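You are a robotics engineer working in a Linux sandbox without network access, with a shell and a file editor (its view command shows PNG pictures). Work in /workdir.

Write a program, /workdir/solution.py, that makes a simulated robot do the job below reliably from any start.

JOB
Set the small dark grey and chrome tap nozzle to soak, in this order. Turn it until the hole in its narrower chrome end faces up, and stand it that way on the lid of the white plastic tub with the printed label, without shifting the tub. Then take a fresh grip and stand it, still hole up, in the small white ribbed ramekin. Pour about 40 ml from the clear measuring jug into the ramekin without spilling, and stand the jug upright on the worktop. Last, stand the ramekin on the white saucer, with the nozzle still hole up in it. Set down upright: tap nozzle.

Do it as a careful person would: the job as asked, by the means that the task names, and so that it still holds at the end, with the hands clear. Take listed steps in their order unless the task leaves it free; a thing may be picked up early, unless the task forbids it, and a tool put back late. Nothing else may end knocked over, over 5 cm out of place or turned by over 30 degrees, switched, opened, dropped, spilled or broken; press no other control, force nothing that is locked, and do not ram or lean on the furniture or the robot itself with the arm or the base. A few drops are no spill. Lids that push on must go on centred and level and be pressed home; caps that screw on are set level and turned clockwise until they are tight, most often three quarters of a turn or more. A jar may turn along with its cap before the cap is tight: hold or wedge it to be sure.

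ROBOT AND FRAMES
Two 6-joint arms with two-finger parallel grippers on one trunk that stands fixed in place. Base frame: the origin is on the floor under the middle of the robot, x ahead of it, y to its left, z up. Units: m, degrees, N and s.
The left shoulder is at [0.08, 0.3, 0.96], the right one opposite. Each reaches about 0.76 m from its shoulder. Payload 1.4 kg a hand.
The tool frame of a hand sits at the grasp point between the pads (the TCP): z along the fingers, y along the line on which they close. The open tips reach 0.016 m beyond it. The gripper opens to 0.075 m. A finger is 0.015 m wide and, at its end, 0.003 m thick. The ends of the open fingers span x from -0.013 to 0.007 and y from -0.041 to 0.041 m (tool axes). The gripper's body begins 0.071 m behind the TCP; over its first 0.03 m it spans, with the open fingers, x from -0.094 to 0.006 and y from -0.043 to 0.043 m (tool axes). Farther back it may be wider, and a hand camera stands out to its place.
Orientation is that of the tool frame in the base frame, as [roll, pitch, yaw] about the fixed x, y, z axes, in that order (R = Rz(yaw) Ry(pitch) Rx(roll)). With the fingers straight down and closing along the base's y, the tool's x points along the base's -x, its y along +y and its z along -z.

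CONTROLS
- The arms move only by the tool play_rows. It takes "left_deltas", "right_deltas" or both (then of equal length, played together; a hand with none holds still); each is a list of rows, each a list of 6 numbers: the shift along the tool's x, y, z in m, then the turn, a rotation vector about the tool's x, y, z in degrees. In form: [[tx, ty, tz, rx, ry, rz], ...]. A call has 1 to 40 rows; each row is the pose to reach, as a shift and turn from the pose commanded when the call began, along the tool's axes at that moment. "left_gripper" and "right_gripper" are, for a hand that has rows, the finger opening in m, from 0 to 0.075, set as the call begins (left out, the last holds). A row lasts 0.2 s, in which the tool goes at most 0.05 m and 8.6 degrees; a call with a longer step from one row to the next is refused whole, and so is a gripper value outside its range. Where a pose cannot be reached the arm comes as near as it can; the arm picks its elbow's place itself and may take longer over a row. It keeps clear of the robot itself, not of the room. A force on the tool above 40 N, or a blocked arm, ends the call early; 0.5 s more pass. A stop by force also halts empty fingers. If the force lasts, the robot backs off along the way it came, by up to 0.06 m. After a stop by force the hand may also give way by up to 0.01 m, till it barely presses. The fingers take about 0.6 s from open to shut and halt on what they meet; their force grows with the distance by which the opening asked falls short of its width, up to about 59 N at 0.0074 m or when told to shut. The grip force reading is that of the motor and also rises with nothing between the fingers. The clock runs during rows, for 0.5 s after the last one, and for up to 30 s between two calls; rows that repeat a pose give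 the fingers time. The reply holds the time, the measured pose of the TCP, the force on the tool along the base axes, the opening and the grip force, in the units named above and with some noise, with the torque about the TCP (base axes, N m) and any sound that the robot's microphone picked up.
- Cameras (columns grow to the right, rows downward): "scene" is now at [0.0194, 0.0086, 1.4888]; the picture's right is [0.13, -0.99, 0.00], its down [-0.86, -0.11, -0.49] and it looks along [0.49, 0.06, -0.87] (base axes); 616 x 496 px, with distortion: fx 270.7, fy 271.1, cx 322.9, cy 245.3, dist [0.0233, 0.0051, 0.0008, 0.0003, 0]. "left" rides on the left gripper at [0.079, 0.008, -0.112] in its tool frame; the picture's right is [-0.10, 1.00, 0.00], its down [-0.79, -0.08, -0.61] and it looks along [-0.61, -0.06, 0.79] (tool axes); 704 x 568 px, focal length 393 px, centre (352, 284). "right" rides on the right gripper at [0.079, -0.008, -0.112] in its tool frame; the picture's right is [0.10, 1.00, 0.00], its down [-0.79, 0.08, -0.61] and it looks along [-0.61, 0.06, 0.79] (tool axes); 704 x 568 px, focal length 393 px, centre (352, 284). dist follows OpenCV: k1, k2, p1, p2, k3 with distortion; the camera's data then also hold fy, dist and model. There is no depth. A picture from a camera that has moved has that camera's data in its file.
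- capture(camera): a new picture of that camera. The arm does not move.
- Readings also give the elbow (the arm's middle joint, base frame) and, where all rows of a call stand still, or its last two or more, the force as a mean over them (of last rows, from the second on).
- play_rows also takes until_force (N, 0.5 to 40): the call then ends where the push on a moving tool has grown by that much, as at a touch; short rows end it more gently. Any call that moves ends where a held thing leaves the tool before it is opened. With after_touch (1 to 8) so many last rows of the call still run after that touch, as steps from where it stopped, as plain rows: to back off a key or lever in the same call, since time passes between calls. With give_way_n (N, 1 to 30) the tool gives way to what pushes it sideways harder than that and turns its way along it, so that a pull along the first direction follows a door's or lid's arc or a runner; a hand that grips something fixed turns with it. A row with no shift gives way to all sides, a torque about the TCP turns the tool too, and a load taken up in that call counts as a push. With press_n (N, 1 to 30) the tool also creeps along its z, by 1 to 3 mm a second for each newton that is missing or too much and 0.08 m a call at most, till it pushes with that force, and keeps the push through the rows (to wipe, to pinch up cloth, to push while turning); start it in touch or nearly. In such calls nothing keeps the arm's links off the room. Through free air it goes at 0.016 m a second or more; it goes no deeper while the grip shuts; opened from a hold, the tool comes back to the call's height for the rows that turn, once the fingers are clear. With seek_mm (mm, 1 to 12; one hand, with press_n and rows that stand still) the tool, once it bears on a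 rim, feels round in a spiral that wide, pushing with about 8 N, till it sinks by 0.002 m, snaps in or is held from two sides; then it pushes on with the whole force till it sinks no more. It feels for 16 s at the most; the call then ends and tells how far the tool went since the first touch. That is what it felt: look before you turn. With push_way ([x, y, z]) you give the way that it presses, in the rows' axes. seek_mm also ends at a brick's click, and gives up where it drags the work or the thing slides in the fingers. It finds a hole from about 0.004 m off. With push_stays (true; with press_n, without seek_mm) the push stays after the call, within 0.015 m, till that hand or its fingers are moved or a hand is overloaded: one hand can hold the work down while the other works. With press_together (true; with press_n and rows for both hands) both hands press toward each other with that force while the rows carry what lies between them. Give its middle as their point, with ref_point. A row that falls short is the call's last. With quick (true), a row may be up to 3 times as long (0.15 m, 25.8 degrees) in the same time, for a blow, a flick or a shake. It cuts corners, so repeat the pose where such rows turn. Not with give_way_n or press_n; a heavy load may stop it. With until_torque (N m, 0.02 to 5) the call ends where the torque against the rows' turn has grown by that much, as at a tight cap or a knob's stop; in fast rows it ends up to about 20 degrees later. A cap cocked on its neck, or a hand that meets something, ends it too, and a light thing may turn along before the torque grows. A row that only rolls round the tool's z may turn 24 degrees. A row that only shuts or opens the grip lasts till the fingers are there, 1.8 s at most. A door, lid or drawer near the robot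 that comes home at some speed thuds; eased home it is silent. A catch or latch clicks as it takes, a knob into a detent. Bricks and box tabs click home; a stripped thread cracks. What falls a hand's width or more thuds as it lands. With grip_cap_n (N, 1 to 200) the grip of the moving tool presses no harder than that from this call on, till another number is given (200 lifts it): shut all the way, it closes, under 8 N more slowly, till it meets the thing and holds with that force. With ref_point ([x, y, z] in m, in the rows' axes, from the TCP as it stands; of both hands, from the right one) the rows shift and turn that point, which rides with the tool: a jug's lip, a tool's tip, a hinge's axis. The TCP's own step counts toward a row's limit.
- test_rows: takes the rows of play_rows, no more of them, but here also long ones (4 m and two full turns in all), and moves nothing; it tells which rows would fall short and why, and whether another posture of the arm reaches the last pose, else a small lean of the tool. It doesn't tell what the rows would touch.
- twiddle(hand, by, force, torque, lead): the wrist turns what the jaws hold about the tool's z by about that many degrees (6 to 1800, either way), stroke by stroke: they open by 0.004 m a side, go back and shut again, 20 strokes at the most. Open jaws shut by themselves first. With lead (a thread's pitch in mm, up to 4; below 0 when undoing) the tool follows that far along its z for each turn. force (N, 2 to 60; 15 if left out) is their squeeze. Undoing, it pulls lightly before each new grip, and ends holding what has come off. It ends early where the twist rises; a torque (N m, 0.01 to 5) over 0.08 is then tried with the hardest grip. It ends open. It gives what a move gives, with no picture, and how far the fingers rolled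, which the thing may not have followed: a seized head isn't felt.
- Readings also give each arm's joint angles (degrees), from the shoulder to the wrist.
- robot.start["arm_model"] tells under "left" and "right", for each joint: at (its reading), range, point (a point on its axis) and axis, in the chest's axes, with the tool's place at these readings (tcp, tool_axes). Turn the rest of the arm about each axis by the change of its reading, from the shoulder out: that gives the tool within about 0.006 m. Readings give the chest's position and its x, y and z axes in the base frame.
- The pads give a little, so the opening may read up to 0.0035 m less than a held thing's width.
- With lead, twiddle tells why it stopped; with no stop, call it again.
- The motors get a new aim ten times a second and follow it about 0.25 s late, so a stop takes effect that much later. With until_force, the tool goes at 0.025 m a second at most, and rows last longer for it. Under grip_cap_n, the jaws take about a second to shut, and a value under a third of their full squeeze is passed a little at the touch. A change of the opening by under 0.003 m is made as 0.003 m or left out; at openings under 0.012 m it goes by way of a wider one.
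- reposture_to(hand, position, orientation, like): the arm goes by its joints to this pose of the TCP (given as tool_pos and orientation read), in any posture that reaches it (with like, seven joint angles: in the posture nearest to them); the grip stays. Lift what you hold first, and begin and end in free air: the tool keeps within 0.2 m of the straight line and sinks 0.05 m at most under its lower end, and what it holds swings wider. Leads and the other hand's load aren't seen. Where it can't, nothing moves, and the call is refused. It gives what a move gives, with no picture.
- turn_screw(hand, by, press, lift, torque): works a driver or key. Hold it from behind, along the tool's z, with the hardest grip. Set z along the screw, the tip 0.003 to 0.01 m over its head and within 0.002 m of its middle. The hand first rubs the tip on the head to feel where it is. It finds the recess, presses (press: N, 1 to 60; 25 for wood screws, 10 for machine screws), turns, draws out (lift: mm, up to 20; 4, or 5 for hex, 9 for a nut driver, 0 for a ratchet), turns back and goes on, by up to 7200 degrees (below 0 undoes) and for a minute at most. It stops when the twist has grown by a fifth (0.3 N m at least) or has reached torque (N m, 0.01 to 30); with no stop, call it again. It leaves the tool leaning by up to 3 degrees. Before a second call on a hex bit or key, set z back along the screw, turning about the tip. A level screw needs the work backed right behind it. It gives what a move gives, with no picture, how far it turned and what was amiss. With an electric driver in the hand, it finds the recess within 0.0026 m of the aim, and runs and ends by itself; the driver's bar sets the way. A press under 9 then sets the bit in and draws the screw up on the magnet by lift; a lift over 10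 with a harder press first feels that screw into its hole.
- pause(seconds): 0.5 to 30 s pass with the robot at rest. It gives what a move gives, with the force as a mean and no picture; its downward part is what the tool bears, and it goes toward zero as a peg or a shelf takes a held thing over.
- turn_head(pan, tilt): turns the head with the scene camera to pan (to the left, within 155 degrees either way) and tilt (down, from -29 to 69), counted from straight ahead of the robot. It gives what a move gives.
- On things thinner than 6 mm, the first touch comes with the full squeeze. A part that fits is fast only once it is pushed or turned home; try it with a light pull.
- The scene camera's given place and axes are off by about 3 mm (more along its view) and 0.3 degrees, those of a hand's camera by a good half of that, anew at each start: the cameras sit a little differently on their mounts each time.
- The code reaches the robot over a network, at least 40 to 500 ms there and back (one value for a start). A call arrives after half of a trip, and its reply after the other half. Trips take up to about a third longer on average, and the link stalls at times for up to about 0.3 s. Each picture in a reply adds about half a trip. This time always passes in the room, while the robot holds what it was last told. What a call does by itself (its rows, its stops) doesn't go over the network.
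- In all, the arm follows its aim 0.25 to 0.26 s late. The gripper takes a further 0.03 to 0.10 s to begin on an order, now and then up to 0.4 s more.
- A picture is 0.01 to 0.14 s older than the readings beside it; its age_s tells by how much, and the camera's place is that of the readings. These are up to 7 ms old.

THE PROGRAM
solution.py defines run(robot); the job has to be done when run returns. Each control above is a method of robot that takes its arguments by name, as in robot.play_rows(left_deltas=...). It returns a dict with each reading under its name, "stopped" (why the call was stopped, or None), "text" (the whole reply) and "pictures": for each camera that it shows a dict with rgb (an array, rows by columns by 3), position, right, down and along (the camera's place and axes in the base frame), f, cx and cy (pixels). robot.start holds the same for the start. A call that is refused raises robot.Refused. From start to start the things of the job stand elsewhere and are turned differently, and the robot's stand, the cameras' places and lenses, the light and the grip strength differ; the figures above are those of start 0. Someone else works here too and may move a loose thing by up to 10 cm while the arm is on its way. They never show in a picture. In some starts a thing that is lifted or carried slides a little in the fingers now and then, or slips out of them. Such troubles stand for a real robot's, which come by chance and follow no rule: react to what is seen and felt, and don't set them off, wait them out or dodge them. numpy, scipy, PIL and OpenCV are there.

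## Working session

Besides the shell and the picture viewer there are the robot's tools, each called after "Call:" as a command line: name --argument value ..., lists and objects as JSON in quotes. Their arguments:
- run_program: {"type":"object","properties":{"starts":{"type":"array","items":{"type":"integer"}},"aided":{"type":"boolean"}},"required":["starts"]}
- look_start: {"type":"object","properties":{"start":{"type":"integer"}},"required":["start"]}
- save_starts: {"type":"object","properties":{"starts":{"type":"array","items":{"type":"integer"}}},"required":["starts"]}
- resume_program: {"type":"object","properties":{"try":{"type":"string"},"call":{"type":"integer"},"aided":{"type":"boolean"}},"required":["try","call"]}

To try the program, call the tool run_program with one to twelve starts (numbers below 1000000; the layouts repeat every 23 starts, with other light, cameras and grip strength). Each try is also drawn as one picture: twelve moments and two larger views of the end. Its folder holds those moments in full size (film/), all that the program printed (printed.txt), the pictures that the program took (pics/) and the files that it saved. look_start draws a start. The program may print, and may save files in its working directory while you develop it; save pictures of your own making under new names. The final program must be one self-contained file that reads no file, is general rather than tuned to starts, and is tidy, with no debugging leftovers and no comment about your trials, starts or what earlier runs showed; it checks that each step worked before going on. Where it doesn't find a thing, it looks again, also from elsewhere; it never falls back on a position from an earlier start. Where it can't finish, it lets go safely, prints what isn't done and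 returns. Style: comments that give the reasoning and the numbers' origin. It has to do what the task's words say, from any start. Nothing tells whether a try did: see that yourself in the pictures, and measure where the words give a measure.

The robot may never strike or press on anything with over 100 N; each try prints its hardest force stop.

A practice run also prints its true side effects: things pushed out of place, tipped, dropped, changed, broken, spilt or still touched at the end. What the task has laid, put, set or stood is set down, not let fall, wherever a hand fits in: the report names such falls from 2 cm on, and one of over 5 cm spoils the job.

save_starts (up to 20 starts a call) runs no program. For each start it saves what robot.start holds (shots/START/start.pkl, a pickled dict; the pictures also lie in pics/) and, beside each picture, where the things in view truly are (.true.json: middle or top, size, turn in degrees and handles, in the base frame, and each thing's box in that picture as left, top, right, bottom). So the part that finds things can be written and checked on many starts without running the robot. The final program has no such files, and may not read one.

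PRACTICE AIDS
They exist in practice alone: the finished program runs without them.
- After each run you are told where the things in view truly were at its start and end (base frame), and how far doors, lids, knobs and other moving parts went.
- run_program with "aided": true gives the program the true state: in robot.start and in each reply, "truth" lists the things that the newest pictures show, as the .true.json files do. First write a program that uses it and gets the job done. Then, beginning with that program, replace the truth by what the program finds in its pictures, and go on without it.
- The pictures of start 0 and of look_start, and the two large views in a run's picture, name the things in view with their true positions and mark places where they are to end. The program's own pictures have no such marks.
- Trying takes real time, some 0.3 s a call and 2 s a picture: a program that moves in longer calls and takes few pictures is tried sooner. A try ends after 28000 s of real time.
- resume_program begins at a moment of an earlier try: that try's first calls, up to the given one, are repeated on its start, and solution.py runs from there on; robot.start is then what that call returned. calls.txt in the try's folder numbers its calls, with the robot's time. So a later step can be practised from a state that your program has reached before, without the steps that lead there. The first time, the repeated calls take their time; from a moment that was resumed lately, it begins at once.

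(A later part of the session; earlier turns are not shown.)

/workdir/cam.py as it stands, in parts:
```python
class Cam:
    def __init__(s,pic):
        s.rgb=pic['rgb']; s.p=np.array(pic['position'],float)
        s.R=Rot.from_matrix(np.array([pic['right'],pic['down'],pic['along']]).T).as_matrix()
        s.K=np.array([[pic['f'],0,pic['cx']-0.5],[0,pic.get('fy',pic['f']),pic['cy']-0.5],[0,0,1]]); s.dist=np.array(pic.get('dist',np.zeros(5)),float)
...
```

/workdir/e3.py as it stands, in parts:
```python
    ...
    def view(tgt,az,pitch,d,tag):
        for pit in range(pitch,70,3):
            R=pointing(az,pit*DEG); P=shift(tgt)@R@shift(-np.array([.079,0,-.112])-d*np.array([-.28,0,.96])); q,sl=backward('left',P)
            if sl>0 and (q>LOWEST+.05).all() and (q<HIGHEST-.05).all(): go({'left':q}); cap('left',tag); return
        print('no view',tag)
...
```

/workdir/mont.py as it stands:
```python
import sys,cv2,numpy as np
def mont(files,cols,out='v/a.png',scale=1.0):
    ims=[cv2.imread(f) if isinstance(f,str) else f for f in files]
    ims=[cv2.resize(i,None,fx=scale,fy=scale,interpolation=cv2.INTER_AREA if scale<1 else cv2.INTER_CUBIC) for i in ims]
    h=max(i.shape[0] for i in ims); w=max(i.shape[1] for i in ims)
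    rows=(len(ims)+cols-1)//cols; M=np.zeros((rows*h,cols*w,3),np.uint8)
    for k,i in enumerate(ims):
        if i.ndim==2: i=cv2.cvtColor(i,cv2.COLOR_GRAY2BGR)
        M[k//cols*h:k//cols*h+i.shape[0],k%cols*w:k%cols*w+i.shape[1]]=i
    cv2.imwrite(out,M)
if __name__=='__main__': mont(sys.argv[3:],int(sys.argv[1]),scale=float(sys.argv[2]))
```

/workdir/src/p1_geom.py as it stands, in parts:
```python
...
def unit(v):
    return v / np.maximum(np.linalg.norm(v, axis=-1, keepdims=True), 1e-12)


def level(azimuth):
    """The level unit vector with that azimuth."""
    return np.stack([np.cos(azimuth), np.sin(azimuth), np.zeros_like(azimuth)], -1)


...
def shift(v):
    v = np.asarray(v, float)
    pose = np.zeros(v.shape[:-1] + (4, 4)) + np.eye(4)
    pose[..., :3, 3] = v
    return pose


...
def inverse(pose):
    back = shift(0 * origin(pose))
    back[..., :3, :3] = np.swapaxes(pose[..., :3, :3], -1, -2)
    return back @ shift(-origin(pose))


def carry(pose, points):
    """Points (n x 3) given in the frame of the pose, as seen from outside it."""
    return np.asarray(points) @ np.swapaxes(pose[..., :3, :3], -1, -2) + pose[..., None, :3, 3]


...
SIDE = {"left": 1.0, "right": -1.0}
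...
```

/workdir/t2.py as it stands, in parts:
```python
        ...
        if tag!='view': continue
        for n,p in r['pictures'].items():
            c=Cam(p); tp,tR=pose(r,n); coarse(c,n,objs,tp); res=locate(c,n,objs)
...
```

View /workdir/v/a.png

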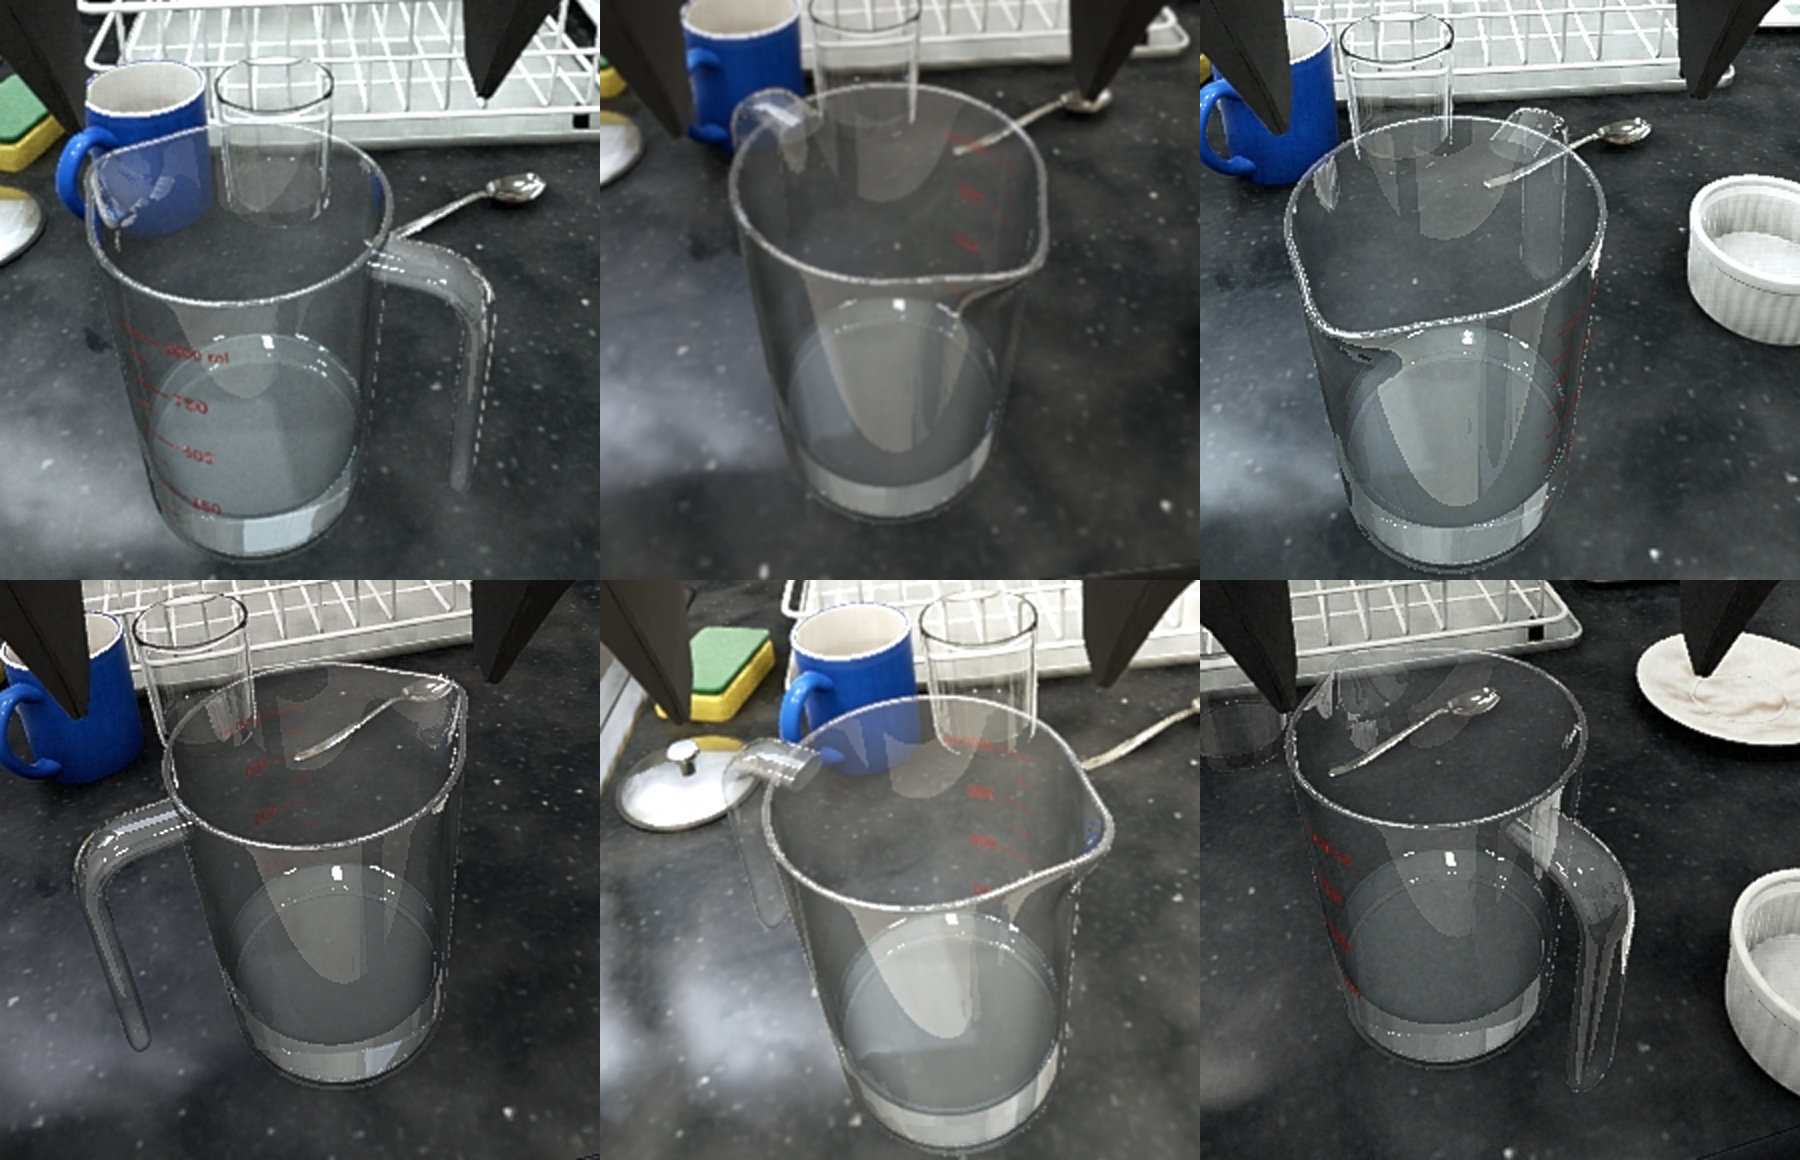

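View /workdir/v/b.png

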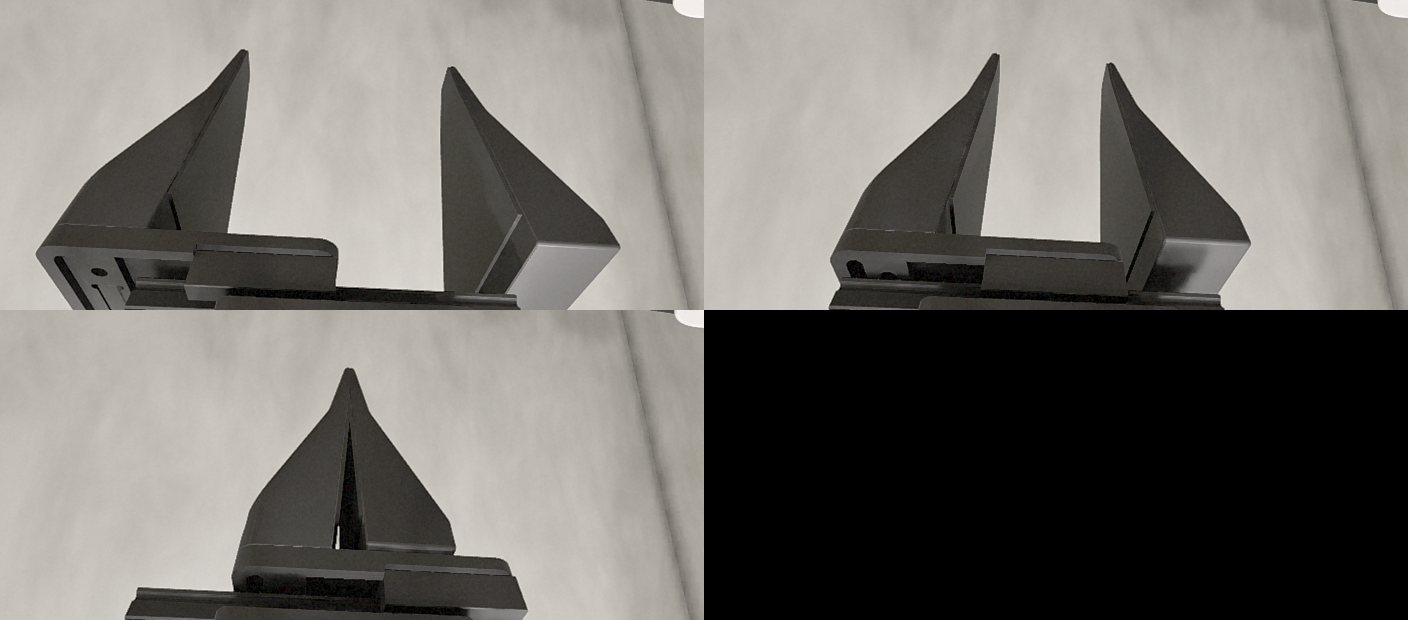

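```bash
cd /workdir; cat > src/p2_view.py <<'E'
# ---------------------------------------------------------------- pictures
# Everything is measured in one way: a model's outline is drawn into the picture, the nearest
# edges are sought across it, and the model's numbers are moved until the two agree.

def sample(image, uv):
    """The image's values at pixel places, interpolated."""
    flat = np.clip(uv, -9, 9999).astype(np.float32).reshape(-1, 2)
    rows = -(-len(flat) // 1024)  # remap takes at most 32767 places a row
    table = np.resize(flat, (max(rows, 1), 1024, 2))
    values = cv2.remap(image, table, None, cv2.INTER_LINEAR, borderMode=cv2.BORDER_CONSTANT)
    return values.reshape((-1,) + image.shape[2:])[:len(flat)].reshape(uv.shape[:-1] + image.shape[2:])


def blur(image, sigma):
    return cv2.GaussianBlur(image, (0, 0), sigma)


def circle(radius, height, count=120):
    return radius * level(np.arange(count) * 2 * np.pi / count) + height * Z


def solid(rings):
    """Points on a body of revolution that is given as (radius, height) pairs."""
    return np.vstack([circle(*ring) for ring in rings])


def across(tangents):
    return unit(np.stack([tangents[:, 1], -tangents[:, 0]], -1))


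class View:
    """One picture. `given` is the camera's pose as told, `pose` the best estimate of it."""

    def __init__(self, camera, picture):
        self.camera = camera
        self.rgb = picture["rgb"].astype(np.float32)
        self.grey = blur(self.rgb.mean(2), 0.7)
        self.given = shift(picture["position"])
        axes = np.array([picture["right"], picture["down"], picture["along"]]).T
        self.given[:3, :3] = Rotation.from_matrix(axes).as_matrix()
        self.pose = self.given
        self.focal = np.array([picture["f"], picture.get("fy", picture["f"])])
        self.middle = np.array([picture["cx"], picture["cy"]]) - 0.5  # pixel centres are whole numbers
        self.distortion = picture.get("dist", np.zeros(5))
        self.free = np.zeros(self.grey.shape, np.uint8)  # 1 where nothing of the robot is in the way
        self.free[4:-4, 4:-4] = 1

    def project(self, points, pose=None):
        local = carry(inverse(self.pose if pose is None else pose), points)
        x, y = np.moveaxis(np.clip(local[..., :2] / np.maximum(local[..., 2:], 1e-3), -3, 3), -1, 0)
        k1, k2, p1, p2, k3 = self.distortion
        r2 = x * x + y * y
        radial = 1 + r2 * (k1 + r2 * (k2 + r2 * k3))
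        bent = [x * radial + 2 * p1 * x * y + p2 * (r2 + 2 * x * x),
                y * radial + 2 * p2 * x * y + p1 * (r2 + 2 * y * y)]
        return np.stack(bent, -1) * self.focal + self.middle

    def in_front(self, points):
        return bool((carry(inverse(self.pose), points)[:, 2] > 0.015).all())

    def cover(self, points, margin=0):
        """A mask of the picture's part that a convex body covers, widened by a margin in pixels."""
        mask = np.zeros_like(self.free)
        points = points[carry(inverse(self.pose), points)[:, 2] > 0.015]
        if len(points) > 2:
            hull = cv2.convexHull(np.round(self.project(points)).astype(np.int32))
            cv2.fillConvexPoly(mask, hull, 1)
            if margin:
                cv2.polylines(mask, [hull], True, int(margin > 0), 2 * abs(margin))
        return mask

    def outline(self, points, pose):
        """Evenly spaced points on a convex body's silhouette, in its own frame, with outward normals."""
        uv = self.project(carry(pose, points))
        corners = cv2.convexHull(uv.astype(np.float32), returnPoints=False)[:, 0]
        corners = np.append(corners, corners[0])
        sides = np.diff(uv[corners], axis=0)
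        walked = np.append(0, np.cumsum(np.linalg.norm(sides, axis=1) + 1e-9))
        stops = np.linspace(0, walked[-1], int(np.clip(walked[-1] / 4, 32, 200)), endpoint=False)
        side = np.searchsorted(walked, stops, "right") - 1
        part = ((stops - walked[side]) / np.diff(walked)[side])[:, None]
        return points[corners[side]] * (1 - part) + points[corners[side + 1]] * part, across(sides[side])

    def edges(self, uv, normals, reach, kind):
        """Offset and strength of the best edge across each point, the nearer ones preferred.

        kind: "light" or "dark" for a body lighter or darker than its ground, "either", or "line"
        for a thin light line. Strength is in grey levels.
        """
        steps = np.arange(-reach - 3, reach + 3.1, 0.5)
        along = np.stack([-normals[:, 1], normals[:, 0]], -1)[:, None]
        places = uv[:, None] + normals[:, None] * steps[:, None]
        cut = sum(sample(self.grey, places + side * along) for side in (-1.2, 0, 1.2)) / 3
        if kind == "line":
            response = cut[:, 6:-6] - (cut[:, :-12] + cut[:, 12:]) / 2 - np.abs(cut[:, :-12] - cut[:, 12:]) / 4
        else:
            fall = cut[:, 4:-8] - cut[:, 8:-4]
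            response = {"light": fall, "dark": -fall, "either": np.abs(fall)}[kind]
        steps = steps[6:-6]
        response = response * (sample(self.free, places[:, 6:-6]) > 0)
        best = np.clip((response * np.exp(-0.5 * (steps / reach) ** 2)).argmax(1), 1, len(steps) - 2)
        before, peak, after = (response[np.arange(len(uv)), best + k] for k in (-1, 0, 1))
        fine = np.clip((before - after) / np.minimum(2 * (before - 2 * peak + after), -1e-6), -1, 1)
        return steps[best] + 0.5 * fine, peak


class Trace:
    """Outline points of one thing in one view; pixels(x) tells where they fall for the numbers x."""

    def __init__(self, name, view, pixels, normals, kind, contrast=10.0):
        self.name, self.view, self.pixels, self.normals = name, view, pixels, normals
        self.kind, self.contrast = kind, contrast


def fit(traces, start, covariance, reaches, mean=None):
    """Fit numbers x, with a Gaussian prior, so that the outlines traces(x) lie on edges.

    The search narrows through `reaches` (pixels). Returns x, its covariance, and for each traced
    thing how many points were in view and how many of them ended on an edge.
    """
    x = np.array(start, float)
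    mean = x.copy() if mean is None else mean
    prior = np.linalg.inv(covariance)
    information, support = prior, {}
    for reach in reaches:
        parts = [t for t in traces(x) if len(t.normals)]
        if not parts:
            return x, np.linalg.inv(information), {}
        found = [t.view.edges(t.pixels(x), t.normals, reach, t.kind) for t in parts]
        strong = np.concatenate([strength > t.contrast for t, (_, strength) in zip(parts, found)])

        def depths(numbers):
            return np.concatenate([(t.pixels(numbers) * t.normals).sum(1) for t in parts])

        here = depths(x)
        goal = here + np.concatenate([offset for offset, _ in found])
        slope = np.array([(depths(x + 1e-5 * e) - here) / 1e-5 for e in np.eye(len(x))]).T
        step = np.zeros(len(x))
        scale = max(reach / 4, 0.7)
        for _ in range(5):
            # Cauchy weights shed wrong edges. Neighbouring points err alike, so each counts as
            # no better than 1.5 px, though it is found to a fifth of a pixel.
            miss = here + slope @ step - goal
            weight = strong / (1 + (miss / scale) ** 2) / max(scale, 1.5) ** 2
            information = slope.T @ (slope * weight[:, None]) + prior
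            step -= np.linalg.solve(information, slope.T @ (weight * miss) + prior @ (x + step - mean))
        hits = strong & (np.abs(depths(x + step) - goal) < 1.3)
        x = x + step
        names = np.concatenate([[t.name] * len(t.normals) for t in parts])
        support = {t.name: (int((names == t.name).sum()), int(hits[names == t.name].sum())) for t in parts}
    return x, np.linalg.inv(information), support


def share(support, name, least=20):
    """The share of a thing's outline that lay on edges; 0 if too little of it was in view."""
    points, hits = support.get(name, (0, 0))
    return hits / max(points, least)


E
cat > dev.py <<'E'
import glob,pickle,json,sys,time
for f in sorted(glob.glob('/workdir/src/p*.py')): exec(compile(open(f).read(),f,'exec'))
from mont import mont
np.set_printoptions(precision=4,suppress=True,linewidth=170)
def draw(im,uv,col=(0,255,0),s=1,off=(0,0),r=1):
    for u,v in np.reshape(uv,(-1,2))-off:
        if abs(u)<5000 and abs(v)<5000: cv2.circle(im,(int(round((u+.5)*s-.5)),int(round((v+.5)*s-.5))),r,col,-1)
def bgr(v,g=1): return (255*(v.rgb[...,::-1]/255.)**g).astype(np.uint8).copy()
def load(run): return pickle.load(open(f'/workdir/runs/{run}/log.pkl','rb'))
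def tru(r,name):
    t=[x for x in r['truth'] if x['name']==name and (name=='used saucer' or 'centre' in x)]
    return t[0] if t else None
def crop(v,uv,half,size,g=1,pts=(),flip=True):
    c=np.round(uv).astype(int); im=cv2.copyMakeBorder(bgr(v,g),400,400,400,400,0); c=np.clip(c,-200,800); x,y=c-half
    im=cv2.resize(im[y+400:y+400+2*half,x+400:x+400+2*half],(size,size),interpolation=cv2.INTER_CUBIC)
    for p,col in zip(pts,[(0,255,0),(0,0,255),(255,255,0),(255,0,255)]*3): draw(im,p,col,size/(2*half),(x,y))
    return im[::-1,::-1].copy() if flip and v.camera!='scene' else im
E
cat > t4.py <<'E'
from dev import *
def mount(h):
    M=shift([0.0789,0.0077*SIDE[h],-0.1121]); s=-SIDE[h]
    M[:3,:3]=Rotation.from_matrix([[.0977*s,-.787,-.6092],[.9952,.0772*s,.0598*s],[.0002,-.6121,.7908]]).as_matrix(); return M
V=[];keys=[]
for st in (0,1,2,4,6,8,9,10):
    for tag,r in load(f'006_start{st}'):
        if tag=='fing':
            h=list(r['pictures'])[0]; v=View(h,r['pictures'][h]); v.pose=mount(h); v.gap=r[h+'_finger_gap']
            if (st,h) not in keys: keys.append((st,h))
            v.k=keys.index((st,h)); V.append(v)
# vertices: x, y beyond inner face, z
P0=np.array([[.005,.003,.016],[.006,.006,-.005],[.007,.026,-.045],[-.004,0,.016],[-.02,.001,-.012],[-.04,.002,-.04],[.005,0,.016]])
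E=[(0,1,1),(1,2,1),(3,4,-1),(4,5,-1),(6,0,1)]
def traces(x):
    P=x[:21].reshape(7,3); out=[]
    for v in V:
        for sg in(-1,1):
            for a,b,side in E:
                if side<0 and v.gap<.03: continue
                t=np.linspace(.2,.8,2 if a==6 else 8)[:,None]
                def px(x,v=v,sg=sg,a=a,b=b,t=t):
                    P=x[:21].reshape(7,3); Q=(P[a]*(1-t)+P[b]*t+[0,v.gap/2,0])*[1,sg,1]
                    return v.project(Q-x[21+3*v.k:24+3*v.k])
                uv=px(x); n=across(np.gradient(uv,axis=0))*sg*side
                out.append(Trace(str((a,b)),v,px,n,'dark'))
    return out
x=np.r_[P0.ravel(),np.zeros(3*len(keys))]; sd=np.r_[[.003,.003,.0003,.003,.003,.005,.003,.006,.005,.003,.0003,.002,.01,.001,.002,.01,.002,.002,.003,.0003,.0003],[.0018]*3*len(keys)]
x,c,sup=fit(traces,x,np.diag(sd**2),[20,14,10,6,4,3,3]); print(sup); print(x[:21].reshape(7,3)); print((x[21:].reshape(-1,3)*1e3).round(1).T)
ims=[]
for v in V[:6]:
    im=bgr(v,.6)
    for t in traces(x):
        if t.view is v: draw(im,t.pixels(x))
    ims.append(im[190:430,60:640])
mont(ims,3)
E
time python3 t4.py
```

```text
{'(0, 1)': (384, 343), '(1, 2)': (384, 357), '(3, 4)': (320, 315), '(4, 5)': (320, 270), '(6, 0)': (96, 88)}
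[[ 0.0061  0.0025  0.0159]
 [ 0.0082  0.0061 -0.0138]
 [ 0.0079  0.0201 -0.0468]
 [-0.005  -0.0001  0.0163]
 [-0.0263  0.0003 -0.0098]
 [-0.0535  0.0025 -0.0395]
 [ 0.0052 -0.      0.016 ]]
[[ 2.3  0.2 -0.6 -0.8  1.6 -0.9  0.6 -3.2  1.   0.7 -1.4 -1.  -0.9  1.2  1.  -0.4]
 [-2.7  1.3  0.7 -0.5 -1.9 -1.5 -1.   1.1 -1.7 -0.2 -0.7  0.8  1.1 -0.6 -0.1 -0.2]
 [-1.8 -1.1  0.7  1.6 -1.5  2.9  0.4  1.6 -1.5  0.6  0.8 -0.2  1.  -1.5  0.3  2. ]]
real	0m16.242s
user	0m15.805s
sys	0m1.295s
```

View /workdir/v/a.png

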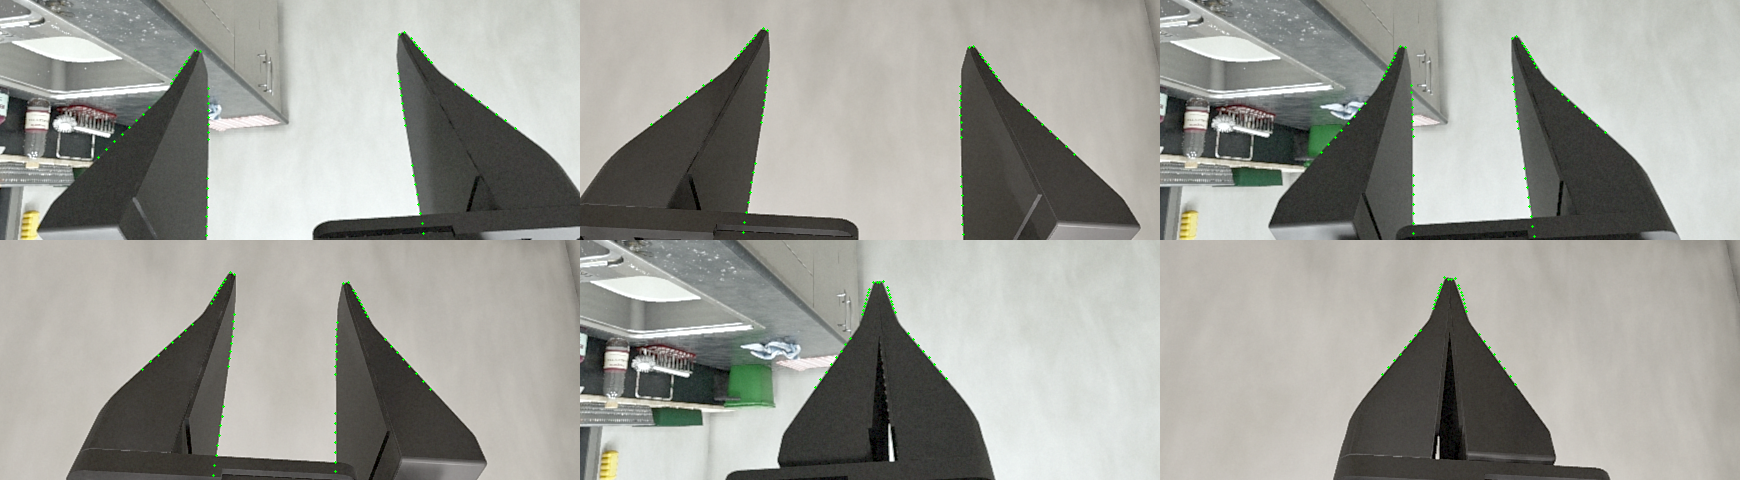

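```bash
cd /workdir && ls && cat src/p1_geom.py
```

```text
base.py
cal.pkl
cam.py
dev.py
e1.py
e2.py
e3.py
fit.py
kin.py
lib.py
mont.py
pics
runs
shots
solution.py
src
start0
t1.py
t2.py
t3.py
t4.py
tab.py
v
import itertools

import cv2
import numpy as np
from scipy.spatial.transform import Rotation

# ---------------------------------------------------------------- geometry
# Lengths are in m and angles in radians, in the base frame unless said otherwise.
# A pose is a 4 x 4 matrix, and most helpers take whole stacks of them.

DEG = np.pi / 180
X, Y, Z = np.eye(3)


def unit(v):
    return v / np.maximum(np.linalg.norm(v, axis=-1, keepdims=True), 1e-12)


def level(azimuth):
    """The level unit vector with that azimuth."""
    return np.stack([np.cos(azimuth), np.sin(azimuth), np.zeros_like(azimuth)], -1)


def azimuth_of(v):
    return np.arctan2(v[..., 1], v[..., 0])


def wrap(angle):
    return (angle + np.pi) % (2 * np.pi) - np.pi


def angle_between(a, b):
    return np.arccos(np.clip((unit(a) * unit(b)).sum(-1), -1, 1))


def shift(v):
    v = np.asarray(v, float)
    pose = np.zeros(v.shape[:-1] + (4, 4)) + np.eye(4)
    pose[..., :3, 3] = v
    return pose


def turn(rotvec, about=None):
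    """The turn by a rotation vector, about the origin or about a given point."""
    rotvec = np.asarray(rotvec, float)
    pose = shift(0 * rotvec)
    matrices = Rotation.from_rotvec(rotvec.reshape(-1, 3)).as_matrix()
    pose[..., :3, :3] = matrices.reshape(rotvec.shape + (3,))
    return pose if about is None else shift(about) @ pose @ shift(-np.asarray(about))


def spin(axis, angle, about=None):
    return turn(np.asarray(angle, float)[..., None] * axis, about)


def rotvec_of(pose):
    rotvec = Rotation.from_matrix(pose[..., :3, :3].reshape(-1, 3, 3)).as_rotvec()
    return rotvec.reshape(pose.shape[:-2] + (3,))


def origin(pose):
    return pose[..., :3, 3]


def inverse(pose):
    back = shift(0 * origin(pose))
    back[..., :3, :3] = np.swapaxes(pose[..., :3, :3], -1, -2)
    return back @ shift(-origin(pose))


def carry(pose, points):
    """Points (n x 3) given in the frame of the pose, as seen from outside it."""
    return np.asarray(points) @ np.swapaxes(pose[..., :3, :3], -1, -2) + pose[..., None, :3, 3]


def nudge(pose, six):
    """The pose shifted by six[:3] and turned about its own origin by six[3:]."""
    return shift(six[..., :3]) @ turn(six[..., 3:], origin(pose)) @ pose


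def difference(pose, other):
    """The six numbers that nudge `other` onto `pose`."""
    return np.concatenate([origin(pose) - origin(other), rotvec_of(pose @ inverse(other))], -1)


def blend(start, end, count):
    """Poses along the straight way from start to end, both included; the way is the last stack axis."""
    six = difference(end, start)[..., None, :] * np.linspace(0, 1, count)[:, None]
    return nudge(start[..., None, :, :], six)


def grid(*axes):
    """All combinations of the given values, one flat array for each."""
    return [a.ravel() for a in np.meshgrid(*axes, indexing="ij")]


def pointing(azimuth, pitch, roll=0.0):
    """The tool's orientation: pitch 0 is straight down; at roll 0 the camera is on the low side."""
    return spin(Z, azimuth) @ spin(Y, np.pi - np.asarray(pitch)) @ spin(Z, roll)


# ---------------------------------------------------------------- kinematics
# Sizes as robot.start["arm_model"] gives them with the arm stretched out ahead.
# The left arm is the mirror image of the right one, so a sign tells them apart.

SIDE = {"left": 1.0, "right": -1.0}
JOINTS = [0, 1, 3, 4, 5, 6]  # the third of the seven readings is a dummy
LOWEST = np.array([-148, -88, 2, -88, 2, -118]) * DEG
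HIGHEST = np.array([173, 118, 175, 88, 178, 118]) * DEG
SHOULDER_OFFSET, UPPER_ARM, WRIST_LINK = 0.02, 0.264, 0.074
FOREARM = np.array([0.245, 0.0, 0.06])
WRIST_TO_TCP = np.array([0.044, 0.0, 0.1663])  # tool axes


def arm_base(hand):
    return np.array([0.06, 0.3 * SIDE[hand], 0.96])


def forward(hand, q):
    """The tool's pose, and the places of the elbow and the two wrist joints."""
    sign = -SIDE[hand]
    q = np.moveaxis(q, -1, 0)
    elbow = (shift(arm_base(hand)) @ spin(Z, sign * q[0]) @ shift(SHOULDER_OFFSET * X)
             @ spin(Y, q[1]) @ shift(UPPER_ARM * Z))
    forearm_end = elbow @ spin(Y, q[2] - np.pi / 2) @ shift(FOREARM)
    wrist = forearm_end @ spin(Y, q[3]) @ shift(WRIST_LINK * X)
    tool = (wrist @ spin(Z, sign * (np.pi / 2 - q[4])) @ spin(X, sign * q[5])
            @ spin(Y, np.pi / 2) @ shift(WRIST_TO_TCP))
    return tool, np.stack([origin(elbow), origin(forearm_end), origin(wrist)], -2)


def backward(hand, tool):
    """Joint angles with the elbow up, and how much farther the arm could stretch (below 0: too far)."""
    sign = -SIDE[hand]
    wrist = origin(tool @ shift(-WRIST_TO_TCP)) - arm_base(hand)
    heading = azimuth_of(wrist)
    local = spin(Z, -heading) @ tool
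    fingers = local[..., :3, 2]
    pitch = np.arctan2(-fingers[..., 2], fingers[..., 0])
    pitch = np.where(pitch < -np.pi / 2, pitch + 2 * np.pi, pitch)
    yaw = np.arcsin(np.clip(fingers[..., 1], -1, 1))
    rest = spin(Z, -yaw) @ spin(Y, -pitch) @ local
    roll = np.arctan2(rest[..., 2, 1], rest[..., 1, 1])
    ahead = np.hypot(wrist[..., 0], wrist[..., 1]) - SHOULDER_OFFSET - WRIST_LINK * np.cos(pitch)
    above = wrist[..., 2] + WRIST_LINK * np.sin(pitch)
    span, forearm = np.hypot(ahead, above), np.linalg.norm(FOREARM)
    cosine = (span ** 2 - UPPER_ARM ** 2 - forearm ** 2) / (2 * UPPER_ARM * forearm)
    bend = np.arccos(np.clip(cosine, -1, 1))
    shoulder = (np.arctan2(ahead, above)
                - np.arctan2(forearm * np.sin(bend), UPPER_ARM + forearm * np.cos(bend)))
    elbow = bend + np.arctan2(FOREARM[2], FOREARM[0])
    q = [sign * heading, shoulder, elbow, pitch - shoulder - elbow + np.pi / 2,
         np.pi / 2 - sign * yaw, sign * roll]
    return np.stack(q, -1), UPPER_ARM + forearm - span
```

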